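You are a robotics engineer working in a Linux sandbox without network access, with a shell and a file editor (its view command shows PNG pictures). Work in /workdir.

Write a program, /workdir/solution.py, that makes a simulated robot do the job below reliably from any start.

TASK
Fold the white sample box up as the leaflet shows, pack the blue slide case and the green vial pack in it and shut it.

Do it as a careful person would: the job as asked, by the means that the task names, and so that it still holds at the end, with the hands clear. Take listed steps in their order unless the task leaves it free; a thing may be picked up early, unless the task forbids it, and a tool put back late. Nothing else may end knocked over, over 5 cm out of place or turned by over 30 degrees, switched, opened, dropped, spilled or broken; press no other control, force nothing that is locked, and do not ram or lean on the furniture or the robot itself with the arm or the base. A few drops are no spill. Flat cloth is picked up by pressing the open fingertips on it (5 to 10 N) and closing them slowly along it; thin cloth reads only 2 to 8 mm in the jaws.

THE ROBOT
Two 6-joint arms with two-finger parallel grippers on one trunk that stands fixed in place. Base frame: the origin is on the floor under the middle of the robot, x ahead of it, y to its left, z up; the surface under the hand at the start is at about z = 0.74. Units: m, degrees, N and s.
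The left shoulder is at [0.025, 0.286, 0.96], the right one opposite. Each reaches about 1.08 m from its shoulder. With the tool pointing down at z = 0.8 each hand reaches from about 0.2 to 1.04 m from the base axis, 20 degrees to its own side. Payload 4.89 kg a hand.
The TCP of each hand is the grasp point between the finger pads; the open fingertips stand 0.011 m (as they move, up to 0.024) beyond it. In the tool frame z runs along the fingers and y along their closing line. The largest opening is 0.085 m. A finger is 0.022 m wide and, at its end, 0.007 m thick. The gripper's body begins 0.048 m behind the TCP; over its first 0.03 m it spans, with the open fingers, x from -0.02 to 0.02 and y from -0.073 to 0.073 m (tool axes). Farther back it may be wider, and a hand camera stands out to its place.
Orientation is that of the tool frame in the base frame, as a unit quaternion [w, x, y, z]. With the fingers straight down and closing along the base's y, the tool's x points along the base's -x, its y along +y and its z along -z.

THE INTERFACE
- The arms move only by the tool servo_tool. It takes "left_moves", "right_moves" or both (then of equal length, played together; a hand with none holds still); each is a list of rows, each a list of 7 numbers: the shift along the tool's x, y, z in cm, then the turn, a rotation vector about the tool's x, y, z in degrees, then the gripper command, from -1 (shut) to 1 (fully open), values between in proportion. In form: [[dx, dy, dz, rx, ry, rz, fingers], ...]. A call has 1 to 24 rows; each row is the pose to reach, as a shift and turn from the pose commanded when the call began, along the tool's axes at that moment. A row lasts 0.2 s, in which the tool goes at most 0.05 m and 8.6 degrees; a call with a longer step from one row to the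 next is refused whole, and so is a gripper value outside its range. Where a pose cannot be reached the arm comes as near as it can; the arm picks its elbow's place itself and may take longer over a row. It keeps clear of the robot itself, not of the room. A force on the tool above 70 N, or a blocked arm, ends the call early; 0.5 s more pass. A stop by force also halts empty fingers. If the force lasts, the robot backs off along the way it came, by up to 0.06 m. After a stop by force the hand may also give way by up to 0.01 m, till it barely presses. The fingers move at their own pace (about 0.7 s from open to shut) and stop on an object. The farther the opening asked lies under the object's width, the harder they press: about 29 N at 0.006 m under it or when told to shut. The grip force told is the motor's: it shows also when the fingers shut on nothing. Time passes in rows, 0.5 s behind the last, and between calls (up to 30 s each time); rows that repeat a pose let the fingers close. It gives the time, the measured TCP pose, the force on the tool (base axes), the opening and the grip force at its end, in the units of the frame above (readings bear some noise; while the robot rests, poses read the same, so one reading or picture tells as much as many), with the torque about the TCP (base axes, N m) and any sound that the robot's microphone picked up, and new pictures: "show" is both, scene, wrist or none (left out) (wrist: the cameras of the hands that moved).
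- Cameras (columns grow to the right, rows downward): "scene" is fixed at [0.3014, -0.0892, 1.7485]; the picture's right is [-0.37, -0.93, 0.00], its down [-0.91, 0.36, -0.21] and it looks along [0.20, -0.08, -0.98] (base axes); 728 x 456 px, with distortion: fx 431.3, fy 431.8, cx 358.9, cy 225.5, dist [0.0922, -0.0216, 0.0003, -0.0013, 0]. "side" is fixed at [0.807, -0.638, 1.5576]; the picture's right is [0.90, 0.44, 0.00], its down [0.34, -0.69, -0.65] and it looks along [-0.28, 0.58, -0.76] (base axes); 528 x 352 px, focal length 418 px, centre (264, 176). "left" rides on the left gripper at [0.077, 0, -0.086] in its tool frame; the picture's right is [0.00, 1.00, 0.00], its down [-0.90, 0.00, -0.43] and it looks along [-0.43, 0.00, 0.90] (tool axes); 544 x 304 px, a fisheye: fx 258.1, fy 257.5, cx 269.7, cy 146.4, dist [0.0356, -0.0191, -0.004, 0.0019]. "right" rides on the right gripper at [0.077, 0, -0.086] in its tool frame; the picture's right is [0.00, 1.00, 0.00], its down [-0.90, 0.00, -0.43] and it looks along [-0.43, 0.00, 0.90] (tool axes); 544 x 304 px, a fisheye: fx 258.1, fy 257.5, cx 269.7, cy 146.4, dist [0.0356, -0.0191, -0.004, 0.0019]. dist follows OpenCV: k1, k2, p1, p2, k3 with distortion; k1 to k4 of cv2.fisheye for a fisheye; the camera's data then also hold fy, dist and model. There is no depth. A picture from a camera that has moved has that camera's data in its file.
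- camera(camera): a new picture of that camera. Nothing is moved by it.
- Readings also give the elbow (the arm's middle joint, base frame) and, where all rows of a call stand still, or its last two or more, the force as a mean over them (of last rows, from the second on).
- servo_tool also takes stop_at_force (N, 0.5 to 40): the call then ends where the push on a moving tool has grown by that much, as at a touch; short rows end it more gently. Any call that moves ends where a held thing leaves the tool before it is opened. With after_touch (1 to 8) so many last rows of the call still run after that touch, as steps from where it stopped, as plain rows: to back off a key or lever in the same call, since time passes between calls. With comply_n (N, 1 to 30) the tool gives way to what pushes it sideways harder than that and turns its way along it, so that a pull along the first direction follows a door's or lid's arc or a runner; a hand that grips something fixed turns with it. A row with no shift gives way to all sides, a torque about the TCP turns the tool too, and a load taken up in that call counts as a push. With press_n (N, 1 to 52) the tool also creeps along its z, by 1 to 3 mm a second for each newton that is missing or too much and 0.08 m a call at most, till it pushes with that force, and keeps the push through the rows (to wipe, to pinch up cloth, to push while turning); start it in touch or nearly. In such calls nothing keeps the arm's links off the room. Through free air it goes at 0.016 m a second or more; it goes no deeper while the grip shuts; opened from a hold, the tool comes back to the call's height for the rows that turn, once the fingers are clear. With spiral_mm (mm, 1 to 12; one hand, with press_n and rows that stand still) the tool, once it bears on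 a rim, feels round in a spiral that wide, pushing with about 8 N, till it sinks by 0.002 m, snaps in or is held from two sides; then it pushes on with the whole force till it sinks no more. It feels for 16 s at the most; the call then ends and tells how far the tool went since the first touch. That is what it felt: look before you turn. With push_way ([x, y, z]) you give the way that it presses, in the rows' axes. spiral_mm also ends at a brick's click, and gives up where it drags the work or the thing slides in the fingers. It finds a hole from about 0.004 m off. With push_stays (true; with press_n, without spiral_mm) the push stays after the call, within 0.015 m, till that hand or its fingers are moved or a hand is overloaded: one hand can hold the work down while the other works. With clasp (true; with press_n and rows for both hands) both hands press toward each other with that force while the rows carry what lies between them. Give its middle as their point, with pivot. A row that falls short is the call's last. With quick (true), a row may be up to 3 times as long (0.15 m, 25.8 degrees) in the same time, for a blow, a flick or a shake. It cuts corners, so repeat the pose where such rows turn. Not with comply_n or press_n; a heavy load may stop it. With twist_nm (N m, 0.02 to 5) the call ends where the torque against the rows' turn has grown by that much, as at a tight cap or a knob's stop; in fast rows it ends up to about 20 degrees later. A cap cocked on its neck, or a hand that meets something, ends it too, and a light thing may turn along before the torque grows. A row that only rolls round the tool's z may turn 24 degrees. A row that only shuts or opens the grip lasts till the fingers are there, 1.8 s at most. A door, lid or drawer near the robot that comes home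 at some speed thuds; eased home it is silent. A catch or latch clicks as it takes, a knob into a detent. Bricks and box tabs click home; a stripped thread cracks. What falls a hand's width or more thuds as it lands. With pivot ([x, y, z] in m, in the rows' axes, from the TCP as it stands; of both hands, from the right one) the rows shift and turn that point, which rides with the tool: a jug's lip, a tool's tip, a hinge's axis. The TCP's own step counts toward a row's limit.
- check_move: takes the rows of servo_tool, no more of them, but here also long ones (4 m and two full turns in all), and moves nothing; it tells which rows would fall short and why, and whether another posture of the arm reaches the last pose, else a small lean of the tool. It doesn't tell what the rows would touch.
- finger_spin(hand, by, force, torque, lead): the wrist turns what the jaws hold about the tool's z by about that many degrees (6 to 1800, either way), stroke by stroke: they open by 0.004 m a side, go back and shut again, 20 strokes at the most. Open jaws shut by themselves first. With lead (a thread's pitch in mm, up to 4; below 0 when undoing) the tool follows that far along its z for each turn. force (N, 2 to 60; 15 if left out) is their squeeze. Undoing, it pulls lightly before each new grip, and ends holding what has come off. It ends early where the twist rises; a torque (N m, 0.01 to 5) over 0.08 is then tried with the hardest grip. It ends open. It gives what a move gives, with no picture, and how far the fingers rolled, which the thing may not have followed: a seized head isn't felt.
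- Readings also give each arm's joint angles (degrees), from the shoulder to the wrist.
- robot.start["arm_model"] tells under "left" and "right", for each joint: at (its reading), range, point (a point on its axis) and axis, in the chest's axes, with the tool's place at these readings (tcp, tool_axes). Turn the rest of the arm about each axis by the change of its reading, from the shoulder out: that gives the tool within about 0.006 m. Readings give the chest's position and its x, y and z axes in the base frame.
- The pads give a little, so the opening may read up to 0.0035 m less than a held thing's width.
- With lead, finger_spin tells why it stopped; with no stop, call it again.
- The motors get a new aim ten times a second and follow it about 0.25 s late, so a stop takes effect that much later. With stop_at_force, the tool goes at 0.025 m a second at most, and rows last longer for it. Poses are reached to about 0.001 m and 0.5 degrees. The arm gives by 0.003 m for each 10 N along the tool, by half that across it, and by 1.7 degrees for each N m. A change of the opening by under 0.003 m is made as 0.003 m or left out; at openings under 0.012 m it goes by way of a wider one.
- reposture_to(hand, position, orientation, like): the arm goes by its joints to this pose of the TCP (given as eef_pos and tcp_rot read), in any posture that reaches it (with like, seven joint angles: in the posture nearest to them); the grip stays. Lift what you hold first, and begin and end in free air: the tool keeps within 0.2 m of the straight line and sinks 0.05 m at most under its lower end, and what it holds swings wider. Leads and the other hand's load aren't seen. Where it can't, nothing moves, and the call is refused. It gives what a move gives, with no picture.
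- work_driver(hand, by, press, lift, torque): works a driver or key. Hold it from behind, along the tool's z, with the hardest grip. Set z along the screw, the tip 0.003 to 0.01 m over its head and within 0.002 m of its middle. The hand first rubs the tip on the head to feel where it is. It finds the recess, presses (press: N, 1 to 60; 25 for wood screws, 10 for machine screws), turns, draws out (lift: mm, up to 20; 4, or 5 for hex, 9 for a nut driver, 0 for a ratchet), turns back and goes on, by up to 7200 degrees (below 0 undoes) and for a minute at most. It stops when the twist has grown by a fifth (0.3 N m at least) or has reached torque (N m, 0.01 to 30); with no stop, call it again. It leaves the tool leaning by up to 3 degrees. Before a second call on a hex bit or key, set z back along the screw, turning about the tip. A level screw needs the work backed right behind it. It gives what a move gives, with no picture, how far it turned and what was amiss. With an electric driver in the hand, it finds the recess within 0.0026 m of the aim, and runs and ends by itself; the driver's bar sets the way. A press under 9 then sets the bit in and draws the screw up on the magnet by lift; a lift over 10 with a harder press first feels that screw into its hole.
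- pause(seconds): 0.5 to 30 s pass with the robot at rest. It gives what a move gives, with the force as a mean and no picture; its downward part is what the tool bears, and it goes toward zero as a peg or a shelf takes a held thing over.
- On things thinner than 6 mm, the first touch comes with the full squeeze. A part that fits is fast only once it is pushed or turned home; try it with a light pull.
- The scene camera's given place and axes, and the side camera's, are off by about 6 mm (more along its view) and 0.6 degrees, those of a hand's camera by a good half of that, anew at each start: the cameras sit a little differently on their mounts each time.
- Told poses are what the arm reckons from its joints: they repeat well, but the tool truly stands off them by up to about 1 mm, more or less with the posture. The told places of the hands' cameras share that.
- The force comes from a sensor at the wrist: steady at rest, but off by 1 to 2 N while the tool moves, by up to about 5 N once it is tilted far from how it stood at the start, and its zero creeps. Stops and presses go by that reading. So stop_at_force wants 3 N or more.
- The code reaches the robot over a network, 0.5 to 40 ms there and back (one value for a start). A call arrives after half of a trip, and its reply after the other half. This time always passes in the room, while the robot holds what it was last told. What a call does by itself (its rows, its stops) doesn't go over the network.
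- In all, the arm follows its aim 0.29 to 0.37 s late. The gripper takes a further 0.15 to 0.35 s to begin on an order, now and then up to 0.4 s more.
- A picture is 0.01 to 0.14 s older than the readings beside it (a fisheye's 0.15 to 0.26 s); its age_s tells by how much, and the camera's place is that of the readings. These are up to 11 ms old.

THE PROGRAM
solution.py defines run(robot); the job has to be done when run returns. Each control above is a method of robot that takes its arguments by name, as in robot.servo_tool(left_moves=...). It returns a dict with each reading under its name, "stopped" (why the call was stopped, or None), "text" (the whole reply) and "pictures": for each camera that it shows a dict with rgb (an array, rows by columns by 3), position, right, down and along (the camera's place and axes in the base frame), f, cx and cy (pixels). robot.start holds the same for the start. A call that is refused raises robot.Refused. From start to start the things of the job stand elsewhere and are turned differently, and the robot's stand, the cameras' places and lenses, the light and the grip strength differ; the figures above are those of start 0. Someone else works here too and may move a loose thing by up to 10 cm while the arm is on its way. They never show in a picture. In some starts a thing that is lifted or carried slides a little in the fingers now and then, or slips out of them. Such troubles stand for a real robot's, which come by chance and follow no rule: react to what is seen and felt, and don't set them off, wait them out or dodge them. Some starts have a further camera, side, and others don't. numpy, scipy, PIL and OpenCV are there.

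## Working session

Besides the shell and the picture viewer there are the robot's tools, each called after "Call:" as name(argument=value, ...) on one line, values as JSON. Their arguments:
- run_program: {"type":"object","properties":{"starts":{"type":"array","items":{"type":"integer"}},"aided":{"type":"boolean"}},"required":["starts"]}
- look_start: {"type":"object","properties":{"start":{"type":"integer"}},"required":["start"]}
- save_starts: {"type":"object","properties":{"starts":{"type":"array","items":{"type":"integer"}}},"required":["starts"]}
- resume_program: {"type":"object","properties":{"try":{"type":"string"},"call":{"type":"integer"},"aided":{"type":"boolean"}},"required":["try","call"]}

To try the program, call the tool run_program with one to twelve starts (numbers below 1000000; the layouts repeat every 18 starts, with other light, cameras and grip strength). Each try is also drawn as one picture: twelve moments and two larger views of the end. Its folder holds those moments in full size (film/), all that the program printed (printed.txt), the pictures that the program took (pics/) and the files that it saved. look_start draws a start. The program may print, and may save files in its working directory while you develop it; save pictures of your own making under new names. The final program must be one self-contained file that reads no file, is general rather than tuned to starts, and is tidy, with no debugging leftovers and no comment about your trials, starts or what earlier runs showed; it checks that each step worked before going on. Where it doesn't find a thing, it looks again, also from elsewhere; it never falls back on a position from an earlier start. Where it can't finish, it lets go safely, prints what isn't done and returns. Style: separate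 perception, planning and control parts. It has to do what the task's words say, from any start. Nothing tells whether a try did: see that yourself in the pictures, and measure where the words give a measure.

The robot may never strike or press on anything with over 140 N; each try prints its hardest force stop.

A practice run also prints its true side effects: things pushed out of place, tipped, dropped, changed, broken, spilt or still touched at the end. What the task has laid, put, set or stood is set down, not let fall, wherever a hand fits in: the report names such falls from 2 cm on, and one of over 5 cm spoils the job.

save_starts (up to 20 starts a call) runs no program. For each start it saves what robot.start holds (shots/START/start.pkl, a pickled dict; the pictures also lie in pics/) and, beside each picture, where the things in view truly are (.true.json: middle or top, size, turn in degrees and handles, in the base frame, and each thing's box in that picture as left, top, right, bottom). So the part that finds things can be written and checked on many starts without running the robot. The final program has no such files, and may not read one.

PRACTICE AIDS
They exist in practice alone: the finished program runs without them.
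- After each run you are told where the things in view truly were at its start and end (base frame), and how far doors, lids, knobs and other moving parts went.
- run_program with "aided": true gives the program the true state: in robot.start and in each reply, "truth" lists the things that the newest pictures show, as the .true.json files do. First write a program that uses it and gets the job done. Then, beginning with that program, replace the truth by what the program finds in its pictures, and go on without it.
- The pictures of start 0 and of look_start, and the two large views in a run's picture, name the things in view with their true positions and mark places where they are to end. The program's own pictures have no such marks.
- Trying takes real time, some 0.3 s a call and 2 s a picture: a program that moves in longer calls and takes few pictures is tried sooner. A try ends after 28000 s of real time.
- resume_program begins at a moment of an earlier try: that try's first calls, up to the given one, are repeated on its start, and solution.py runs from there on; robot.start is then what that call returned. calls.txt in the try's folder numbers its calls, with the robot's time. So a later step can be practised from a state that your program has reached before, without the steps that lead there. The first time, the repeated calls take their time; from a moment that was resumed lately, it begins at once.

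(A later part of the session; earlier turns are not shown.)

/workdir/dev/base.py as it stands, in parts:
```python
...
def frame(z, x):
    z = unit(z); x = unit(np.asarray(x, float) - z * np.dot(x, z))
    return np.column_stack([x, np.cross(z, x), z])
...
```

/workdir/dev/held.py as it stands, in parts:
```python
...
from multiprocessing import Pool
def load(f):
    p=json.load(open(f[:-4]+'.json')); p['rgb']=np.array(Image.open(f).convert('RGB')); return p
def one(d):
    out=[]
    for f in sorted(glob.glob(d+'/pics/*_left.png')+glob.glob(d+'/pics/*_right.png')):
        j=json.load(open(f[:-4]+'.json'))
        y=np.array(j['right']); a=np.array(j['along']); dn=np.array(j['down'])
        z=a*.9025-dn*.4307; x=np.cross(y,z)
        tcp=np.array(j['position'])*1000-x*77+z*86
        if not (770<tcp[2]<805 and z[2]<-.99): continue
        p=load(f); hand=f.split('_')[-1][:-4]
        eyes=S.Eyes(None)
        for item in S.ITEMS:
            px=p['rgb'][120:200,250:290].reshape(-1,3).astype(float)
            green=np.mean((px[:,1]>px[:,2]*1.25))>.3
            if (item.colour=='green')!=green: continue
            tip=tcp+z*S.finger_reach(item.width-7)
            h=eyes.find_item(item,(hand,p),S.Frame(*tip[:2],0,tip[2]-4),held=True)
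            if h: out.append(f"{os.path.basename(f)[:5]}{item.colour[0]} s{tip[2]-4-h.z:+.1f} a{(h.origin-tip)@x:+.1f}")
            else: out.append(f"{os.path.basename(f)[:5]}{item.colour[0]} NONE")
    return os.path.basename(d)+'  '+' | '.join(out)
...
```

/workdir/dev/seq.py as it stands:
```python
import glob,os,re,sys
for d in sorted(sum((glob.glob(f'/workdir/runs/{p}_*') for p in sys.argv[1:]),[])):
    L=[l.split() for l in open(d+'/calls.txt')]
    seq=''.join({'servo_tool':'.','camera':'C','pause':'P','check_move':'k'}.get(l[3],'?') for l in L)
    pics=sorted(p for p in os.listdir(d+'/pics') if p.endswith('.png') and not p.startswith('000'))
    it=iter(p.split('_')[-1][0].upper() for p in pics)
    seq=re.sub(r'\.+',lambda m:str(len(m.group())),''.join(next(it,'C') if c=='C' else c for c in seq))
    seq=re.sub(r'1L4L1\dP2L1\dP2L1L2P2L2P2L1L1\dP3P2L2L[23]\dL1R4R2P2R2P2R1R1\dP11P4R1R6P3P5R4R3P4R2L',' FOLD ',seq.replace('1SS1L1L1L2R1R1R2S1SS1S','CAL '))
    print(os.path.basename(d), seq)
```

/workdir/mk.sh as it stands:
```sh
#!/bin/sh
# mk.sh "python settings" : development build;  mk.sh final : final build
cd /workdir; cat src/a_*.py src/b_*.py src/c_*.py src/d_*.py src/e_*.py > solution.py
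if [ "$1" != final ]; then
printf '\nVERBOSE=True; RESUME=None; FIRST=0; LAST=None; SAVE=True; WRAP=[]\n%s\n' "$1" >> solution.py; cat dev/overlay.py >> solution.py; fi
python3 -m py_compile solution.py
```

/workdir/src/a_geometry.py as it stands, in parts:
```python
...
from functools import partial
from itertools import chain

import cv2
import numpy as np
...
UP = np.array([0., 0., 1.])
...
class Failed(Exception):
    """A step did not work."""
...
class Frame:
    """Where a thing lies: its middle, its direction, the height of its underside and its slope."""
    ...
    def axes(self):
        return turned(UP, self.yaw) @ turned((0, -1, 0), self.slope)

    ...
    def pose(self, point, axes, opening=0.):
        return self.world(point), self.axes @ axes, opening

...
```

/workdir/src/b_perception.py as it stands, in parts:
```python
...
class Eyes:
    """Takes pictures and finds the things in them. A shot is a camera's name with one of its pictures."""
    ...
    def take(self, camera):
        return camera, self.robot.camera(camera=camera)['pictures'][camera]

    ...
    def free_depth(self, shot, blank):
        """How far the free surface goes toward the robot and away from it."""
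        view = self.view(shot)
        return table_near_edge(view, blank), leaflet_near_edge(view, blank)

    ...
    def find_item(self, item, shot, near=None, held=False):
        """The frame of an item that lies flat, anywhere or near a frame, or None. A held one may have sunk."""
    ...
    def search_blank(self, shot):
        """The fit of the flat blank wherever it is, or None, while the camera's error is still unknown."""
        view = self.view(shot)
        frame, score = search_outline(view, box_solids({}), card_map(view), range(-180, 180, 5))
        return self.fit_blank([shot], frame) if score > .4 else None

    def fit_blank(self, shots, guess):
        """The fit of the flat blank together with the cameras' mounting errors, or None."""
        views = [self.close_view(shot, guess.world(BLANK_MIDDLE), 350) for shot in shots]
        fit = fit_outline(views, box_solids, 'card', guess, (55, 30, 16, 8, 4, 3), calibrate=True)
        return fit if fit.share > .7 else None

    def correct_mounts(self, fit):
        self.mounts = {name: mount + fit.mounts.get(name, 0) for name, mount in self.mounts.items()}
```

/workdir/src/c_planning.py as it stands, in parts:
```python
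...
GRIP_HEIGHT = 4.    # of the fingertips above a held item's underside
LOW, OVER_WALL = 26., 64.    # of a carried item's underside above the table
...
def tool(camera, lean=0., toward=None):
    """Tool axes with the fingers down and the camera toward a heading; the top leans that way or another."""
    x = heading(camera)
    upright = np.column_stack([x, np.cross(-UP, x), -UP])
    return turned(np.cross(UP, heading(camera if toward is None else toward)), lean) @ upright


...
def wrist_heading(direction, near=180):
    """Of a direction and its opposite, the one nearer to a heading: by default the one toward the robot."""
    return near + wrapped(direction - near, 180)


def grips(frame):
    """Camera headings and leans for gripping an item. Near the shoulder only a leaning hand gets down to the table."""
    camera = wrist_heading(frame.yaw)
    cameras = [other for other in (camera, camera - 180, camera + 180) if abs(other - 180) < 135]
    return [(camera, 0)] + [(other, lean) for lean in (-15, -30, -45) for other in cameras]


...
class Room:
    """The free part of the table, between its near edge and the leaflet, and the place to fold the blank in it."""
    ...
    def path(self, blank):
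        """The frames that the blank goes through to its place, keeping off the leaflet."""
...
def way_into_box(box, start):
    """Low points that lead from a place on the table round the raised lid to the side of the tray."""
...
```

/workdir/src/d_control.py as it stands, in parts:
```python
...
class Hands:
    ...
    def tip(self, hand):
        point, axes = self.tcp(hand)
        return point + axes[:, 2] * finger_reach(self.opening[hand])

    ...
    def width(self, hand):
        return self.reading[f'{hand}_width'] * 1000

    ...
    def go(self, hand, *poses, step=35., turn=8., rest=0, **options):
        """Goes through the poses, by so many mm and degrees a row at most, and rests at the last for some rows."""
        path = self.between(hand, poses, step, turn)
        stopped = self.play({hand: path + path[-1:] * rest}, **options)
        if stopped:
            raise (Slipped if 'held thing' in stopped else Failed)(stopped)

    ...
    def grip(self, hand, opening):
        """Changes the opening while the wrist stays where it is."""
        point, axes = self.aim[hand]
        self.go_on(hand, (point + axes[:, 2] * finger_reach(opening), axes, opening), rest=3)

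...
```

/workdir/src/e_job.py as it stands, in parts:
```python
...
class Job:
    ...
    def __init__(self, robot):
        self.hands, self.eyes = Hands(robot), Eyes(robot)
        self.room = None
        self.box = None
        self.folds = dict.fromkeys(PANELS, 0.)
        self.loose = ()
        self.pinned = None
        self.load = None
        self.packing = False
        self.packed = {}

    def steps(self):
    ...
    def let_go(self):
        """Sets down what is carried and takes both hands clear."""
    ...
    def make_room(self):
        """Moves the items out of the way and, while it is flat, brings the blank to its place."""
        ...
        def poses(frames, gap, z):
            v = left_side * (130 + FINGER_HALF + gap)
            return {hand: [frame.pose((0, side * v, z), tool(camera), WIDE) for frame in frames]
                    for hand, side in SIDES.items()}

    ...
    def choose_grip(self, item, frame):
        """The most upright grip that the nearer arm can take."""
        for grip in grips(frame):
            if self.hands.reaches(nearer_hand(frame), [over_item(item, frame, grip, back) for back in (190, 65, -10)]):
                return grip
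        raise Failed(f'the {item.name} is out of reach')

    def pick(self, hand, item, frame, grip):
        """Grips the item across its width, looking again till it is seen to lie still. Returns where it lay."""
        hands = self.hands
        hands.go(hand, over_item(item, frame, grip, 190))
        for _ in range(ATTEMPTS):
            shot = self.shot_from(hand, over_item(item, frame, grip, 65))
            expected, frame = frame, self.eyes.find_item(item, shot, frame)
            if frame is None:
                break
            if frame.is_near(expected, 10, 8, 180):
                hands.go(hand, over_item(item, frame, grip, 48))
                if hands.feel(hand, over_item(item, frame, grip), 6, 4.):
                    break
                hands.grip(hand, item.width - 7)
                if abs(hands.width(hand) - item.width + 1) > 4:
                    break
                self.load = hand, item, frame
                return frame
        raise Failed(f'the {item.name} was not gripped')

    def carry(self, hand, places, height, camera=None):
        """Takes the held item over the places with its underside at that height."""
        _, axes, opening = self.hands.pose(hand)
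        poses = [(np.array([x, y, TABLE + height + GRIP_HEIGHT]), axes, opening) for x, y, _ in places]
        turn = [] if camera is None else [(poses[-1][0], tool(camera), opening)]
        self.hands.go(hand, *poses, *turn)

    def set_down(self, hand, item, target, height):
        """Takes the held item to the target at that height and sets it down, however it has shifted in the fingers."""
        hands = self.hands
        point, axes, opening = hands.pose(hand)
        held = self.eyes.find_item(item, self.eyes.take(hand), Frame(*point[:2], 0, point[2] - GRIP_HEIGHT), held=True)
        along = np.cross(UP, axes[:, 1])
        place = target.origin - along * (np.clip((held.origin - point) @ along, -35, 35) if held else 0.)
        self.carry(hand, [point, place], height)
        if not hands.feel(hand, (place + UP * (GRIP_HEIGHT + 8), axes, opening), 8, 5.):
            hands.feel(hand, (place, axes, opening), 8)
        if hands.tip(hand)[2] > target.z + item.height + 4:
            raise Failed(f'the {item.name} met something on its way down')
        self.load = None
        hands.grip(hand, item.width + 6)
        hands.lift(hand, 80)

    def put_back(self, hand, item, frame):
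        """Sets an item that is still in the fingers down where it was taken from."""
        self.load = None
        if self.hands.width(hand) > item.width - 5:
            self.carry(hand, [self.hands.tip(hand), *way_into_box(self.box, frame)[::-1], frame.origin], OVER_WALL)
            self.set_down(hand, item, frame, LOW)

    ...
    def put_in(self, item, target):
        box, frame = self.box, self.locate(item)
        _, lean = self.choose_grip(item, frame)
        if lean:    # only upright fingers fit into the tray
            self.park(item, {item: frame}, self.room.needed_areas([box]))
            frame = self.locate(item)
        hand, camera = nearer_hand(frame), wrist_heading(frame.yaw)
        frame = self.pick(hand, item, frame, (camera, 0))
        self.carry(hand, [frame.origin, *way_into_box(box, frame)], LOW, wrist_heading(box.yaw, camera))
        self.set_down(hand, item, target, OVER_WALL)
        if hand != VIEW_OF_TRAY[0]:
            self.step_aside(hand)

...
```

```bash
cd /workdir && python3 - <<'E'
s=open('dev/held.py').read()
s=s.replace("    out=[]\n","""    out=[]
    fs=[f for f in sorted(glob.glob(d+'/pics/*.png')) if not os.path.basename(f).startswith('000')]
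    sh=[(f.split('_')[-1][:-4],load(f)) for f in fs[:12]]
    eyes=S.Eyes(None)
    b=eyes.search_blank(sh[0]).frame
    fit=eyes.fit_blank(sh[1:8],b)
    if not fit: return os.path.basename(d)+' nocal'
    eyes.correct_mounts(fit)
    near,far=eyes.free_depth(sh[10],fit.frame) if sh[10][0]=='scene' else (0,0)
    out.append(f'near{near:.0f} far{far:.0f}')
""").replace("        eyes=S.Eyes(None)\n        for item","        for item")
open('dev/held2.py','w').write(s)
E
python3 dev/held2.py 068 069 070 073 074
```

```text
068_start1003  near390 far846 | 040_rg s+0.9 a-1.7 | 302_lb s+1.0 a-2.9 | 321_rg s-0.1 a-2.1
068_start1006  near314 far662 | 040_rg s-0.6 a-0.5 | 288_lb s+1.8 a-2.5 | 307_rg s-0.7 a-0.2
068_start1008  near286 far790 | 040_lb s+2.3 a-3.8 | 060_rg s+0.1 a-1.8 | 319_lb s+1.0 a-2.2 | 338_rg s+1.5 a-1.6
069_start110  near294 far790 | 039_lb s+2.5 a-3.8 | 059_rg s+1.9 a-1.7 | 318_lb s+5.3 a-1.4 | 337_rg s+2.3 a-3.4
069_start111  near290 far826 | 039_lb s+1.3 a-3.2 | 059_rg s+0.2 a-0.6 | 318_lb s+1.4 a-4.3 | 337_rg s+1.1 a-1.9
069_start112  near386 far894 | 039_rg s+0.3 a-2.0 | 304_lb s+0.5 a-3.2 | 323_rg s+0.9 a-1.3
069_start113  near290 far846 | 039_lb s+2.5 a-3.5 | 059_rg s+0.8 a-0.3 | 328_lb s+2.6 a-2.2 | 347_rg s+0.0 a+0.6
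069_start114  near294 far766 | 039_lb s+1.5 a-3.8 | 059_rb NONE | 079_rg s+0.2 a-0.2 | 341_lb s+2.3 a-3.5 | 360_rg s-0.1 a-0.8
069_start115  near346 far782 | 040_rg s+0.3 a-1.6 | 324_lb s+1.8 a-1.9 | 343_rg s+0.4 a-1.5
069_start116  near470 far854 | 039_lb s+2.2 a-2.0 | 059_rg s-0.1 a-1.6 | 328_lb s+2.4 a-2.8 | 347_rg s+0.2 a-2.2
069_start117  near342 far814 | 040_lb s+1.7 a-1.7 | 060_rg s+2.5 a-2.1 | 319_lb s+1.7 a-1.3 | 338_rg s-0.1 a-1.1
069_start119  near370 far794 | 039_lb s+1.5 a-2.7 | 300_lb s+1.8 a-1.9 | 319_rg s+0.3 a-0.7
069_start124  near334 far666 | 070_rg s+0.7 a-0.9 | 317_lb s+2.3 a-3.8 | 336_rg s+1.1 a-0.7
070_start118  near294 far782 | 039_lb s+1.4 a-2.6 | 059_rg s+1.5 a-1.3 | 349_lb s+1.8 a-2.6 | 368_rg s+0.3 a-0.7
070_start120  near374 far778 | 286_lb s+1.1 a-2.1 | 305_rg s+0.3 a-1.6
070_start121  near394 far846 | 040_rg s-0.2 a-0.0 | 300_lb s+1.5 a-2.3 | 319_rg s-0.4 a+0.8
070_start122  near246 far770 | 039_lb s+2.6 a-3.1 | 059_rg s+0.6 a-0.6 | 318_lb s+1.5 a-4.0 | 337_rg s+0.5 a-1.5
070_start123  near430 far834 | 039_rg s-1.1 a-2.4 | 299_lb s+1.7 a-2.7 | 318_rg s-1.2 a-3.3
070_start125  near342 far814 | 039_lb s+2.7 a-4.4 | 059_rg s+1.0 a-5.4 | 347_lb s+2.8 a-4.0 | 366_rg s+0.5 a-2.2
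070_start126  near290 far790 | 040_lb s+2.1 a-3.4 | 060_rg s+1.5 a-3.5 | 319_lb s+1.7 a-3.5 | 338_rg s+2.2 a-4.5
070_start127  near290 far822 | 070_rg s+0.4 a-2.0 | 328_lb s+4.0 a-3.4 | 347_rg s+0.8 a-3.0
070_start142  near334 far662 | 039_rg s+0.4 a-0.1 | 288_lb s+2.1 a-2.4 | 307_rg s-0.8 a-0.7
070_start20483  near338 far814 | 040_lb s+1.7 a-2.4 | 060_rg s-0.4 a-1.7 | 316_lb s+1.1 a-3.1 | 335_rg s-0.2 a-1.3
070_start5006  near426 far790 | 040_lb s+3.5 a-2.9 | 060_rg s+1.1 a-1.4 | 318_lb s+1.3 a-3.7 | 337_rg s+0.1 a-2.2
070_start7311  near290 far822 | 039_lb s+1.7 a-3.1 | 059_rg s-2.0 a-2.0 | 317_lb s+2.1 a-3.2 | 336_rg s-0.2 a-1.9
073_start3600  near290 far794 | 040_lb s+2.0 a-2.3 | 060_rg s-0.7 a-1.6 | 318_lb s+1.9 a-1.8 | 395_rg s-0.6 a-0.6
073_start3601  near290 far818 | 040_rg s+3.0 a-5.3 | 305_lb s+0.4 a-5.2 | 324_rg s+0.5 a-1.1
073_start3602  near294 far790 | 040_lb s+2.2 a-3.3 | 060_rg s-1.8 a+1.7 | 348_lb s+1.5 a-2.7 | 367_rg s-1.9 a-1.6
073_start3603  near294 far826 | 069_lb s+1.1 a-1.7 | 089_rg s+1.7 a-2.0 | 345_lb s+1.7 a-4.2 | 364_rg s+1.1 a-2.3
073_start3604  near390 far894 | 045_rg s-0.3 a-1.9 | 324_lb s+1.7 a-3.0 | 343_rg s+0.1 a-1.9
073_start3605  near290 far850 | 040_lb s+1.2 a-1.9 | 060_rg s+0.3 a-2.3 | 335_lb s-0.2 a-3.4 | 354_rg s-0.0 a-0.7
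073_start3606  near294 far766 | 040_lb s+1.7 a-2.7 | 060_rg s-0.5 a-1.8 | 334_lb s-0.2 a-2.0 | 353_rg s+0.0 a-0.5
073_start3607  near350 far782 | 041_rg s+0.8 a-1.4 | 332_lb s+2.2 a-3.2 | 351_rg s+0.6 a-1.3
073_start3608  near390 far854 | 040_rg s+0.8 a-2.5 | 315_lb s+1.8 a-1.8 | 334_rg s+1.4 a-2.9
074_start3609  near342 far810 | 041_lb s+2.5 a-3.1 | 061_rg s+2.1 a-4.4 | 323_lb s+1.9 a-4.0 | 342_rg s+5.0 a-2.9
074_start3610  near286 far782 | 040_lb s+2.1 a-3.9 | 061_rg s+0.1 a-1.5 | 322_lb s+3.1 a-3.5 | 343_rg s+1.1 a-2.2
074_start3611  near290 far794 | 040_lb s+2.2 a-3.0 | 304_lb s+1.1 a-2.7 | 323_rg s-0.4 a-1.1
074_start3612  near286 far774 | 287_lb s+1.4 a-2.3 | 306_rg s+1.2 a-1.5
074_start3613  near390 far846 | 040_rg s+0.7 a-1.5 | 307_lb s+0.7 a-0.9 | 326_rg s+0.2 a-2.6
074_start3614  near242 far770 | 040_lb s+2.9 a-4.0 | 060_rg s+0.4 a-1.5 | 352_lb s+1.5 a-3.9 | 371_rg s+0.4 a-1.8
074_start3615  near438 far834 | 040_rg s+0.6 a-1.6 | 303_lb s+1.4 a-3.3 | 322_rg s+0.9 a-2.8
074_start3616  near334 far662 | 040_rg s+0.6 a-1.8 | 290_lb s+1.2 a-3.5 | 309_rg s+0.1 a-1.8
074_start3617  near482 far814 | 040_lb s+1.1 a-2.2 | 060_rg s+0.5 a-1.0 | 322_lb s+0.7 a-2.0 | 341_rg s+9.7 a-0.7
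```

```bash
cd /workdir && python3 - <<'E'
s=open('dev/held2.py').read()
s=s.replace("""if h: out.append(f"{os.path.basename(f)[:5]}{item.colour[0]} s{tip[2]-4-h.z:+.1f} a{(h.origin-tip)@x:+.1f}")""","""if h: out.append(f"{os.path.basename(f)[:5]}{item.colour[0]} ({tip[0]:.0f},{tip[1]:.0f})")""")
s=s.replace("""out.append(f'near{near:.0f} far{far:.0f}')""","""its={i:eyes.find_item(i,sh[10]) for i in S.ITEMS}
    its={i:f for i,f in its.items() if f}
    room=S.Room(near,far,fit.frame,its)
    out.append(f'L{int(d.split("start")[1])%18} near{near:.0f}/{room.near:.0f} far{far:.0f} x{room.place.x:.0f} '+' '.join(f'{i.colour[0]}({f.x:.0f},{f.y:.0f})' for i,f in its.items()))""")
open('dev/held3.py','w').write(s)
E
python3 dev/held3.py 069 070 073 074 | sort -t L -k2 -n; cat shots/3/*scene*.true.json 2>/dev/null | head -c 1500; ls shots | head -50
```

```text
070_start126  L0 near290/267 far790 x540 b(476,129) g(469,-372) | 040_lb (360,260) | 060_rg (404,-380) | 319_lb (430,164) | 338_rg (376,16)
073_start3600  L0 near290/269 far794 x540 b(477,129) g(472,-373) | 040_lb (480,290) | 060_rg (404,-379) | 318_lb (503,198) | 395_rg (381,12)
070_start127  L1 near290/290 far822 x540 b(474,325) g(519,-325) | 070_rg (683,-364) | 328_lb (503,202) | 347_rg (714,19)
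073_start3601  L1 near290/290 far818 x540 b(474,326) g(518,-325) | 040_rg (415,-380) | 305_lb (501,200) | 324_rg (375,15)
069_start110  L2 near294/294 far790 x540 b(439,215) g(481,-238) | 039_lb (405,289) | 059_rg (376,-350) | 318_lb (464,169) | 337_rg (381,3)
070_start5006  L2 near426/328 far790 x540 b(438,218) g(479,-236) | 040_lb (438,305) | 060_rg (408,-379) | 318_lb (481,180) | 337_rg (374,2)
073_start3602  L2 near294/294 far790 x540 b(440,217) g(479,-237) | 040_lb (374,274) | 060_rg (377,-349) | 348_lb (492,195) | 367_rg (379,20)
069_start111  L3 near290/290 far826 x540 b(460,238) g(354,-185) | 039_lb (459,305) | 059_rg (370,-350) | 318_lb (492,187) | 337_rg (377,4)
070_start7311  L3 near290/290 far822 x540 b(459,237) g(353,-185) | 039_lb (459,305) | 059_rg (370,-351) | 317_lb (492,191) | 336_rg (376,8)
073_start3603  L3 near294/294 far826 x540 b(461,239) g(354,-183) | 069_lb (508,306) | 089_rg (374,-349) | 345_lb (521,204) | 364_rg (377,17)
069_start112  L4 near386/386 far894 x551 b(527,290) g(521,-239) | 039_rg (676,-365) | 304_lb (534,206) | 323_rg (725,17)
073_start3604  L4 near390/390 far894 x555 b(526,289) g(523,-240) | 045_rg (680,-366) | 324_lb (539,200) | 343_rg (734,10)
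069_start113  L5 near290/290 far846 x540 b(420,91) g(543,-415) | 039_lb (369,259) | 059_rg (670,-411) | 328_lb (440,160) | 347_rg (723,8)
073_start3605  L5 near290/290 far850 x540 b(420,92) g(546,-416) | 040_lb (370,259) | 060_rg (669,-409) | 335_lb (437,166) | 354_rg (717,11)
069_start114  L6 near294/294 far766 x536 b(497,263) g(357,-255) | 039_lb (493,320) | 059_rb NONE | 079_rg (404,-380) | 341_lb (511,198) | 360_rg (373,13)
073_start3606  L6 near294/294 far766 x536 b(497,263) g(358,-254) | 040_lb (479,320) | 060_rg (372,-321) | 334_lb (504,201) | 353_rg (374,14)
069_start115  L7 near346/336 far782 x540 b(498,317) g(392,-266) | 040_rg (416,-440) | 324_lb (517,187) | 343_rg (378,1)
073_start3607  L7 near350/335 far782 x540 b(498,317) g(391,-265) | 041_rg (414,-441) | 332_lb (464,171) | 351_rg (380,3)
069_start116  L8 near470/406 far854 x571 b(689,230) g(528,-273) | 039_lb (711,258) | 059_rg (712,-350) | 328_lb (670,185) | 347_rg (753,17)
073_start3608  L8 near390/390 far854 x555 b(689,229) g(527,-272) | 040_rg (695,-351) | 315_lb (657,176) | 334_rg (734,8)
069_start117  L9 near342/301 far814 x540 b(623,233) g(502,-418) | 040_lb (652,305) | 060_rg (397,-440) | 319_lb (614,190) | 338_rg (382,10)
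074_start3609  L9 near342/300 far810 x540 b(623,231) g(501,-417) | 041_lb (649,305) | 061_rg (395,-440) | 323_lb (609,193) | 342_rg (375,14)
070_start118  L10 near294/294 far782 x540 b(557,287) g(467,-259) | 039_lb (554,319) | 059_rg (389,-334) | 349_lb (604,191) | 368_rg (378,10)
074_start3610  L10 near286/286 far782 x540 b(556,287) g(468,-258) | 040_lb (561,321) | 061_rg (380,-336) | 322_lb (554,204) | 343_rg (373,14)
069_start119  L11 near370/266 far794 x540 b(480,272) g(349,-233) | 039_lb (481,319) | 300_lb (507,201) | 319_rg (379,15)
074_start3611  L11 near290/266 far794 x540 b(480,272) g(348,-233) | 040_lb (479,320) | 304_lb (506,199) | 323_rg (378,14)
070_start120  L12 near374/264 far778 x540 b(358,225) g(395,-340) | 286_lb (420,157) | 305_rg (375,16)
074_start3612  L12 near286/265 far774 x540 b(359,223) g(392,-340) | 287_lb (419,152) | 306_rg (378,15)
070_start121  L13 near394/394 far846 x559 b(558,299) g(492,-304) | 040_rg (684,-381) | 300_lb (562,204) | 319_rg (742,9)
074_start3613  L13 near390/390 far846 x555 b(557,302) g(495,-304) | 040_rg (681,-380) | 307_lb (562,203) | 326_rg (738,12)
070_start122  L14 near246/242 far770 x540 b(439,272) g(404,-220) | 039_lb (420,304) | 059_rg (376,-350) | 318_lb (469,192) | 337_rg (374,18)
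074_start3614  L14 near242/241 far770 x540 b(437,271) g(404,-220) | 040_lb (420,305) | 060_rg (375,-350) | 352_lb (454,180) | 371_rg (375,16)
070_start123  L15 near430/330 far834 x540 b(444,280) g(418,-229) | 039_rg (408,-349) | 299_lb (477,193) | 318_rg (379,19)
074_start3615  L15 near438/330 far834 x540 b(443,276) g(417,-228) | 040_rg (409,-351) | 303_lb (477,191) | 322_rg (380,17)
069_start124  L16 near334/297 far666 x449 b(359,305) g(332,-344) | 070_rg (558,-379) | 317_lb (390,206) | 336_rg (613,28)
070_start142  L16 near334/296 far662 x447 b(359,306) g(331,-343) | 039_rg (557,-380) | 288_lb (390,207) | 307_rg (612,28)
074_start3616  L16 near334/296 far662 x446 b(359,305) g(331,-344) | 040_rg (556,-380) | 290_lb (389,204) | 309_rg (611,25)
070_start125  L17 near342/342 far814 x540 b(529,273) g(447,-278) | 039_lb (527,305) | 059_rg (677,-366) | 347_lb (538,202) | 366_rg (723,13)
070_start20483  L17 near338/338 far814 x540 b(529,274) g(446,-278) | 040_lb (524,305) | 060_rg (673,-366) | 316_lb (530,201) | 335_rg (720,14)
074_start3617  L17 near482/390 far814 x555 b(527,275) g(446,-277) | 040_lb (531,305) | 060_rg (680,-364) | 322_lb (541,207) | 341_rg (735,20)
0
1
10
1000
1001
1002
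1003
1004
1005
1006
1007
1008
1009
1010
1011
1012
1013
1014
1015
1016
1017
1018
1019
11
12
13
14
15
16
17
18
19
2
20
21
22
23
24
25
26
27
28
29
3
30
31
32
33
34
35
```

```bash
cd /workdir && python3 - <<'E'
from PIL import Image
names=['069_start114/pics/059_right','069_start114/pics/079_right','074_start3609/pics/342_right','074_start3609/pics/061_right','074_start3617/pics/341_right','074_start3617/pics/060_right']
M=Image.new('RGB',(544*2,304*3))
for i,n in enumerate(names):
    M.paste(Image.open('runs/'+n+'.png').convert('RGB').resize((544,304)),((i%2)*544,(i//2)*304))
M.save('dev/mheld.png')
E
python3 dev/seq.py 069 070; cat dev/overlay.py
```

```text
069_start110 CAL k2L4L6Sk2R4R6S9S FOLD 1Sk2L4L6L1Sk2R4R7L1L17P5R1
069_start111 CAL k2L4L6Sk2R4R6S9S FOLD 1Sk2L4L6L1Sk2R4R7L1L17P5R1
069_start112 CAL k2R4R6S9S FOLD 1S1Sk2L4L6L1Sk2R4R7L1L17P5R1
069_start113 CAL k2L4L6Sk2R4R6S8S9S FOLD 1Sk2L4L6L1Sk2R4R7L1L17P5R1
069_start114 CAL k2L4L6Sk2R4R6Sk2R4R6S8S9S FOLD 1Sk2L4L6L1Sk2R4R7L1L17P5R1
069_start115 CAL k2R4R6S9S9S9S FOLD 1Sk2L4L6L1Sk2R4R7L1L17P5R1
069_start116 CAL k2L4L6Sk2R4R6S9S9S FOLD 1Sk2L4L6L1Sk2R4R7L1L17P5R1
069_start117 CAL k2L4L6Sk2R4R6S9S FOLD 1Sk2L4L6L1Sk2R4R7L1L17P5R1
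069_start119 CAL k2L4L6S9S FOLD 1Sk2L4L6L1Sk2R4R7L1L17P5R1
069_start124 CAL k2R20Sk2R4R6S1S FOLD 1Sk2L4L6L1Sk2R4R7L1L17P5R1
070_start118 CAL k2L4L6Sk2R4R6S9S FOLD 1Sk2L19S1L1Sk2L4L6L1Sk2R4R7L1L17P5R1
070_start120 CAL 9S FOLD 1Sk2L4L6L1Sk2R4R7L1L17P5R1
070_start121 CAL k2R4R6S9S FOLD 1Sk2L4L6L1Sk2R4R7L1L17P5R1
070_start122 CAL k2L4L6Sk2R4R6S9S FOLD 1Sk2L4L6L1Sk2R4R7L1L17P5R1
070_start123 CAL k2R4R6S9S FOLD 1Sk2L4L6L1Sk2R4R7L1L17P5R1
070_start125 CAL k2L4L6Sk2R4R6S9S FOLD 1Sk2L18S1L1Sk2L4L6L1Sk2R4R7L1L17P5R1
070_start126 CAL k2L4L6Sk2R4R6S9S FOLD 1Sk2L4L6L1Sk2R4R7L1L17P5R1
070_start127 CAL k2R19Sk2R4R6S9S1S FOLD 1Sk2L4L6L1Sk2R4R7L1L17P5R1
070_start142 CAL k2R4R6S FOLD 1Sk2L4L6L1Sk2R4R7L1L17P5R1
070_start20483 CAL k2L4L6Sk2R4R6S9S FOLD 1Sk2L4L6L1Sk2R4R7L1L17P5R1
070_start5006 CAL k2L4L6Sk2R4R6S9S FOLD 1Sk2L4L6L1Sk2R4R7L1L17P5R1
070_start7311 CAL k2L4L6Sk2R4R6S9S FOLD 1Sk2L4L6L1Sk2R4R7L1L17P5R1


# ================= development overlay =================
import pickle, os
SHORT = {'left side': 'Ls', 'right side': 'Rs', 'left front ear': 'Lfe', 'right front ear': 'Rfe', 'left back ear': 'Lbe', 'right back ear': 'Rbe', 'front wall': 'fw', 'wall top': 'wt', 'inner wall': 'iw', 'back wall': 'bw', 'lid': 'lid', 'left lid wing': 'Lw', 'right lid wing': 'Rw', 'lid flap': 'flap'}
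def truth(r):
    return {t['name'].replace('white sample box', '').strip() or 'box': t for t in r.get('truth', [])}
def true_frame(T):
    b = T['box']; c = np.array(b['centre']) * 1000
    ax = {'left side': (-0.0, 81.4), 'right side': (0, -81.4), 'back wall': (71.7, 0), 'front wall': (-71.7, 0)}
    P = [(np.zeros(2), c[:2])] + [(np.array(v), np.array(T[k]['pivot'][:2]) * 1000) for k, v in ax.items() if k in T]
    if 'lid' in T and abs(T.get('back wall', {'now': 9})['now']) < 2 and abs(T['lid']['now']) < 2: P.append((np.array([186.2, 0]), np.array(T['lid']['centre'][:2]) * 1000))
    a = np.array([p[0] for p in P]); w = np.array([p[1] for p in P]); am, wm = a.mean(0), w.mean(0); a = a - am; w = w - wm
    yaw = np.degrees(np.arctan2(np.sum(a[:, 0] * w[:, 1] - a[:, 1] * w[:, 0]), np.sum(a * w))) if len(P) > 2 else b['yaw'] + 90
    o = wm - turned(UP, yaw)[:2, :2] @ am
    return Frame(o[0], o[1], yaw)
LOG = []; DEV = {'T': {}, 'n': 0, 'angles': {}, 'calls': 0}
def note(job, tag, hand=None):
    r = job.hands.reading; T = truth(r); s = f"{r['time']:.0f}s c{DEV['calls']} {tag}"
    if hand and job.box: s += f" tip {np.round(job.box.local(job.hands.tip(hand)), 1).tolist()} F {np.round(job.hands.force(hand) @ job.box.axes, 1).tolist()}"
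    ch = {v: round(T[k]['now']) for k, v in SHORT.items() if k in T and abs(T[k]['now'] - DEV['angles'].get(v, 0)) > 1.5}
    DEV['angles'].update(ch); s += ' ' + ' '.join(f'{k}={v}' for k, v in ch.items())
    if 'box' in T and job.box:
        t = true_frame(T); s += f" box{np.round(job.box.local(t.origin))[:2].astype(int).tolist()},{wrapped(t.yaw - job.box.yaw):.0f}" + (f" tilt{T['box']['tilt']}" if T['box']['tilt'] else '')
    print(s)
class Spy:
    def __init__(self, robot): self.r = robot; self.start = robot.start; self.Refused = robot.Refused
    def __getattr__(self, name):
        def call(**kw):
            DEV['calls'] += 1
            out = getattr(self.r, name)(**kw)
            if 'truth' in out: DEV['T'] = truth(out)
            if name == 'camera': LOG.append({'camera': kw['camera'], 'picture': out['pictures'][kw['camera']], 'truth': out.get('truth'), 'folds': dict(DEV['job'].folds), 'loose': DEV['job'].loose, 'box': vars(DEV['job'].box) if DEV['job'].box else None, 'call': DEV['calls'], 'step': DEV.get('step')})
            if name == 'servo_tool':
                F = max(np.linalg.norm(out[h + '_contact_force']) for h in SIDES)
                with open('trace.txt', 'a') as f:
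                    job = DEV['job']; fr = job.box or Frame(0, 0, 0)
                    hs = [h for h in SIDES if h + '_moves' in kw]
                    f.write(f"c{DEV['calls']} {out['time']:.0f}s " + ' '.join(f"{h[0]} {np.round(fr.local(np.array(out[h + '_eef_pos']) * 1000 + Rotation.from_quat(np.roll(out[h + '_tcp_rot'], -1)).as_matrix()[:, 2] * finger_reach(job.hands.opening[h])), 1).tolist()} F{np.round(np.array(out[h + '_contact_force']) @ fr.axes, 1).tolist()} w{out[h + '_width'] * 1000:.0f}" for h in hs)
                            + ' ' + ' '.join(f"{v}={DEV['T'][k]['now']:.0f}" for k, v in SHORT.items() if k in DEV['T'] and abs(DEV['T'][k]['now']) > 1.5) + (' STOP ' + out['stopped'][:60] if out['stopped'] else '') + (' HEARD' + out['text'].partition('heard')[2][:25].split('\n')[0] if 'heard' in out['text'] else '') + '\n')
            return out
        return call
def wrap(name):
    inner = getattr(Job, name)
    def outer(self, *a, **k):
        out = inner(self, *a, **k); note(self, name); return out
    setattr(Job, name, outer)
for _n in WRAP: wrap(_n)
def err(f):
    if 'box' not in DEV['T'] or len([k for k in ('left side', 'right side', 'back wall', 'front wall') if k in DEV['T']]) < 2: return ''
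    t = true_frame(DEV['T']); return f"err {np.round(t.local(f.origin)[:2], 1).tolist()},{wrapped(f.yaw - t.yaw):.1f}"
def trace(s):
    with open('trace.txt', 'a') as f: f.write(s + '\n')
def _fb(self, shot, guess, folds, loose, inner=Eyes.find_box):
    f = inner(self, shot, guess, folds, loose); inv = {k.replace('lid wing', 'wing').replace('lid flap', 'flap'): k for k in SHORT}
    trace(f"  box {shot[0]} " + ('None' if f is None else f"share {f.share:.2f} {err(f.frame)} at {f.frame.x:.0f},{f.frame.y:.0f},{f.frame.yaw:.0f} " + ' '.join(f"{SHORT[inv[k]]} {f.folds[k]:.0f}/{DEV['T'].get(inv[k], {}).get('now', '')}" for k in loose)))
    return f
Eyes.find_box = _fb
def _fi(self, item, shot, near=None, held=False, inner=Eyes.find_item):
    f = inner(self, item, shot, near, held); t = DEV['T'].get(item.name)
    trace(f"  {item.colour} {shot[0]} " + ('None' if f is None else f"at {f.x:.0f},{f.y:.0f},{f.z - TABLE:.0f},{f.yaw:.0f}") + (f" true {np.round(np.array(t['centre']) * 1000 - [0, 0, TABLE + 9]).tolist()} {t['yaw'] % 180} tilt {t.get('tilt')}" if t else ''))
    return f
Eyes.find_item = _fi
def _ft(self, item, shot, box, inner=Eyes.find_in_tray):
    o = inner(self, item, shot, box); q = None if o is None else box.local(np.insert(o, 2, 0, axis=1))[:, :2]
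    trace(f'  tray {item.colour} ' + ('None' if o is None else f'{np.round(q.min(0))} {np.round(q.max(0))}')); return o
Eyes.find_in_tray = _ft
def _cal(self, shots, blank, inner=Eyes.fit_blank):
    f = inner(self, shots, blank); trace(f"  calib {len(shots)} " + (f"{f.share:.2f} {f.frame.x:.1f},{f.frame.y:.1f},{f.frame.yaw:.1f} " + str({k: np.round(v, 1).tolist() for k, v in f.mounts.items()}) if f else 'None')); return f
Eyes.fit_blank = _cal
_init = Failed.__init__
def _loud(self, *a):
    _init(self, *a)
    if not isinstance(self, Slipped) or DEV.get('step') in (0, 8): note(DEV['job'], f'!! {str(a[0])[:110]}'); trace(f'  !! {a[0]}')
Failed.__init__ = _loud
def run(robot):
    job = DEV['job'] = Job(Spy(robot)); steps = job.steps()
    if RESUME: RESUME(job)
    try:
        for index, (name, step) in list(enumerate(steps))[FIRST:LAST]:
            DEV['step'] = index; trace(f'== {index} {name}')
            trouble = attempt(job, step, robot.Refused)
            if trouble:
                note(job, f'FAILED in {name}: {str(trouble)[:200]}'); return
            if VERBOSE: note(job, f'== {index}')
        note(job, 'DONE')
    finally:
        if SAVE: pickle.dump({'log': LOG, 'mounts': job.eyes.mounts, 'room': job.room and vars(job.room) | {'place': vars(job.room.place)}}, open('log.pkl', 'wb'))
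STATES = [{}, {}, both('side', 77), both('front ear', 90), {'front wall': 40, 'wall top': 7, 'inner wall': 11},
          {**both('side', 89.5), 'front wall': 90, 'wall top': 90, 'inner wall': 90}, both('back ear', 94), {'back wall': 43}, {**both('wing', 88), 'flap': 50}, {}]
def resume_from(folder):
    def hook(job):
        for s in STATES[:FIRST + 1]: job.folds.update(s)
        L = pickle.load(open(f'/workdir/runs/{folder}/log.pkl', 'rb')); job.eyes.mounts = L['mounts']
        job.room = Room.__new__(Room); vars(job.room).update(L.get('room') or {'near': 290, 'far': 798, 'place': {'x': 540, 'y': 10, 'yaw': -90}}); job.room.place = Frame(**job.room.place)
        DEV['T'] = truth(job.hands.robot.r.start)
        if 'box' not in DEV['T']: job.eyes.take('scene')
        job.box = true_frame(DEV['T'])
        if FIRST > 4: job.hands.clicks = 2
        if FIRST == 9: job.packing = True
    return hook
if isinstance(RESUME, str): RESUME = resume_from(RESUME)
if 'EXP' in globals():
    Job.steps = lambda self: [('exp', lambda: EXP(self))] * 12
    LAST = FIRST + 1
```

View /workdir/dev/mheld.png

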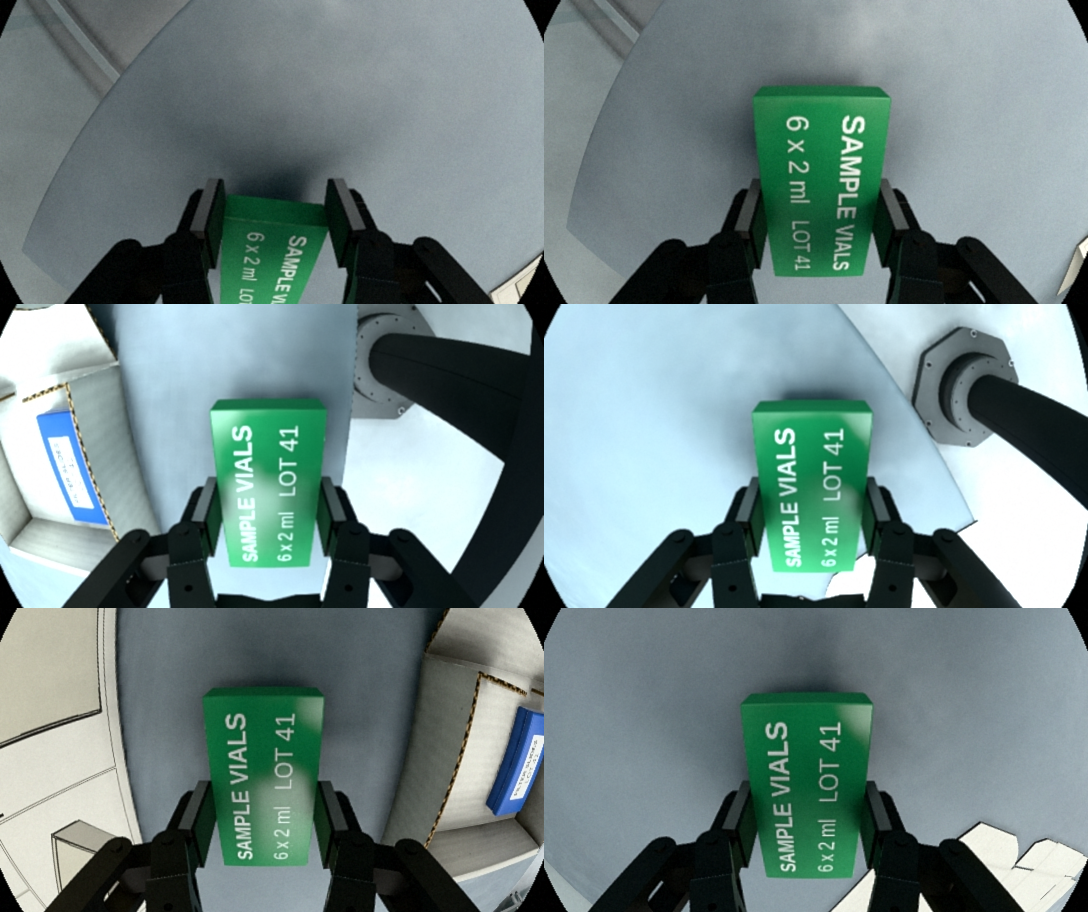

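```bash
cd /workdir && python3 - <<'E'
p='src/e_job.py'
s=open(p).read()
def rep(a,b):
    global s
    assert s.count(a)==1,(a,s.count(a))
    s=s.replace(a,b)
rep("""        self.load = None
        self.packing = False
""","""        self.load = None
        self.trail = []
        self.packing = False
""")
rep("""                self.load = hand, item, frame
                return frame
        raise Failed(f'the {item.name} was not gripped')
""","""                if not grip.lean:
                    self.check_grip(hand, item)
                self.load, self.trail = (hand, item, frame), []
                return frame
        raise Failed(f'the {item.name} was not gripped')

    def shift_in_fingers(self, hand, item):
        \"\"\"How far the held item is from where it should sit, or None if it is not seen to lie level there.\"\"\"
        x, y, z = self.hands.pose(hand)[0]
        seat = Frame(x, y, 0, z - GRIP_HEIGHT)
        held = self.eyes.find_item(item, self.eyes.take(hand), seat, held=True)
        return held.origin - seat.origin if held else None

    def check_grip(self, hand, item):
        shift = self.shift_in_fingers(hand, item)
        if shift is None or np.hypot(*shift[:2]) > 15 or shift[2] < -5:
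            raise Failed(f'the {item.name} does not sit well in the fingers')
""")
rep("""        turn = [] if camera is None else [(poses[-1][0], tool(camera), opening)]
        self.hands.go(hand, *poses, *turn)
""","""        if camera is not None:
            poses.append((poses[-1][0], tool(camera), opening))
        self.hands.go(hand, *poses)
        self.trail += poses
""")
rep("""        held = self.eyes.find_item(item, self.eyes.take(hand), Frame(*point[:2], 0, point[2] - GRIP_HEIGHT), held=True)
        along = np.cross(UP, axes[:, 1])
        place = target.origin - along * (np.clip((held.origin - point) @ along, -35, 35) if held else 0.)
""","""        shift, along = self.shift_in_fingers(hand, item), np.cross(UP, axes[:, 1])
        place = target.origin - along * (0. if shift is None else np.clip(shift @ along, -35, 35))
""")
rep("""        \"\"\"Sets an item that is still in the fingers down where it was taken from.\"\"\"
        self.load = None
        if self.hands.width(hand) > item.width - 5:
            self.carry(hand, [self.hands.tip(hand), *way_into_box(self.box, frame)[::-1], frame.origin], OVER_WALL)
""","""        \"\"\"Takes an item that is still in the fingers back the way it came, and sets it down.\"\"\"
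        self.load = None
        if self.hands.width(hand) > item.width - 5:
            self.hands.go(hand, self.hands.pose(hand), *self.trail[::-1])
""")
rep("""        _, lean = self.choose_grip(item, frame)
        if lean:    # only""","""        if self.choose_grip(item, frame).lean:    # only""")
rep("frame = self.pick(hand, item, frame, (camera, 0))","frame = self.pick(hand, item, frame, Grip(camera, 0))")
rep("""wrist_heading(box.yaw, camera))
        self.set_down(hand, item, target, OVER_WALL)
""","""wrist_heading(box.yaw, camera))
        self.check_grip(hand, item)
        self.set_down(hand, item, target, OVER_WALL)
""")
rep("""            if trouble:
                job.let_go()
                job.make_room()
""","""            if trouble:
                print(f'Beginning a step again: {trouble}')
                job.let_go()
                job.make_room()
""")
open(p,'w').write(s)

p='src/c_planning.py'
s=open(p).read()
rep("""def grips(frame):
    \"\"\"Camera headings and leans for gripping an item. Near the shoulder only a leaning hand gets down to the table.\"\"\"
""","""class Grip(NamedTuple):
    \"\"\"How a hand stands on an item: its camera's heading and its lean.\"\"\"
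    camera: float
    lean: float


def grips(frame):
    \"\"\"Grips for an item, the upright one first. Near the shoulder only a leaning hand gets down to the table.\"\"\"
""")
rep("return [(camera, 0)] + [(other, lean) for","return [Grip(camera, 0)] + [Grip(other, lean) for")
open(p,'w').write(s)
p='src/a_geometry.py'
s=open(p).read()
rep("from itertools import chain\n","from itertools import chain\nfrom typing import NamedTuple\n")
open(p,'w').write(s)
E
diff -r bak/src_v3 src | head -150
python3 - <<'E'
s=open('/workdir/dev/held2.py').read()
s=s.replace("def load(f):","""REC={}
_so,_fo=S.search_outline,S.fit_outline
def so(*a,**k):
    r=_so(*a,**k); REC['score']=r[1]; return r
def fo(*a,**k):
    r=_fo(*a,**k); REC['share']=r.share; return r
S.search_outline,S.fit_outline=so,fo
def load(f):""")
s=s.replace("""s{tip[2]-4-h.z:+.1f} a{(h.origin-tip)@x:+.1f}")""","""sc={REC['score']:.2f} sh={REC['share']:.2f}")""")
open('/workdir/dev/held4.py','w').write(s)
E
python3 dev/held4.py 068 069 070 071 072 073 074 > dev/h4.txt; grep -o 'sc=[0-9.]*' dev/h4.txt | sort | head -8 | tr '\n' ' '; grep -o 'sh=[0-9.]*' dev/h4.txt | sort | head -12 | tr '\n' ' '; grep -o 'sh=' dev/h4.txt | wc -l
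```

```text
diff -r bak/src_v3/a_geometry.py src/a_geometry.py
9a10
> from typing import NamedTuple
diff -r bak/src_v3/c_planning.py src/c_planning.py
39a40,45
> class Grip(NamedTuple):
>     """How a hand stands on an item: its camera's heading and its lean."""
>     camera: float
>     lean: float
> 
> 
41c47
<     """Camera headings and leans for gripping an item. Near the shoulder only a leaning hand gets down to the table."""
---
>     """Grips for an item, the upright one first. Near the shoulder only a leaning hand gets down to the table."""
44c50
<     return [(camera, 0)] + [(other, lean) for lean in (-15, -30, -45) for other in cameras]
---
>     return [Grip(camera, 0)] + [Grip(other, lean) for lean in (-15, -30, -45) for other in cameras]
diff -r bak/src_v3/e_job.py src/e_job.py
26a27
>         self.trail = []
206c207,209
<                 self.load = hand, item, frame
---
>                 if not grip.lean:
>                     self.check_grip(hand, item)
>                 self.load, self.trail = (hand, item, frame), []
209a213,224
>     def shift_in_fingers(self, hand, item):
>         """How far the held item is from where it should sit, or None if it is not seen to lie level there."""
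>         x, y, z = self.hands.pose(hand)[0]
>         seat = Frame(x, y, 0, z - GRIP_HEIGHT)
>         held = self.eyes.find_item(item, self.eyes.take(hand), seat, held=True)
>         return held.origin - seat.origin if held else None
> 
>     def check_grip(self, hand, item):
>         shift = self.shift_in_fingers(hand, item)
>         if shift is None or np.hypot(*shift[:2]) > 15 or shift[2] < -5:
>             raise Failed(f'the {item.name} does not sit well in the fingers')
> 
214,215c229,232
<         turn = [] if camera is None else [(poses[-1][0], tool(camera), opening)]
<         self.hands.go(hand, *poses, *turn)
---
>         if camera is not None:
>             poses.append((poses[-1][0], tool(camera), opening))
>         self.hands.go(hand, *poses)
>         self.trail += poses
221,223c238,239
<         held = self.eyes.find_item(item, self.eyes.take(hand), Frame(*point[:2], 0, point[2] - GRIP_HEIGHT), held=True)
<         along = np.cross(UP, axes[:, 1])
<         place = target.origin - along * (np.clip((held.origin - point) @ along, -35, 35) if held else 0.)
---
>         shift, along = self.shift_in_fingers(hand, item), np.cross(UP, axes[:, 1])
>         place = target.origin - along * (0. if shift is None else np.clip(shift @ along, -35, 35))
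234c250
<         """Sets an item that is still in the fingers down where it was taken from."""
---
>         """Takes an item that is still in the fingers back the way it came, and sets it down."""
237c253
<             self.carry(hand, [self.hands.tip(hand), *way_into_box(self.box, frame)[::-1], frame.origin], OVER_WALL)
---
>             self.hands.go(hand, self.hands.pose(hand), *self.trail[::-1])
499,500c515
<         _, lean = self.choose_grip(item, frame)
<         if lean:    # only upright fingers fit into the tray
---
>         if self.choose_grip(item, frame).lean:    # only upright fingers fit into the tray
504c519
<         frame = self.pick(hand, item, frame, (camera, 0))
---
>         frame = self.pick(hand, item, frame, Grip(camera, 0))
505a521
>         self.check_grip(hand, item)
558a575
>                 print(f'Beginning a step again: {trouble}')
sc=0.73 sc=0.76 sc=0.77 sc=0.77 sc=0.77 sc=0.78 sc=0.78 sc=0.79 sh=0.78 sh=0.79 sh=0.85 sh=0.86 sh=0.86 sh=0.86 sh=0.86 sh=0.86 sh=0.86 sh=0.86 sh=0.87 sh=0.87 163
```

```bash
cd /workdir && ./mk.sh "VERBOSE=False
def _sh(self, hand, item, inner=Job.shift_in_fingers):
    s = inner(self, hand, item); print(item.colour, hand, None if s is None else np.round(s, 1).tolist()); return s
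Job.shift_in_fingers = _sh"
```

```text
(no output)
```

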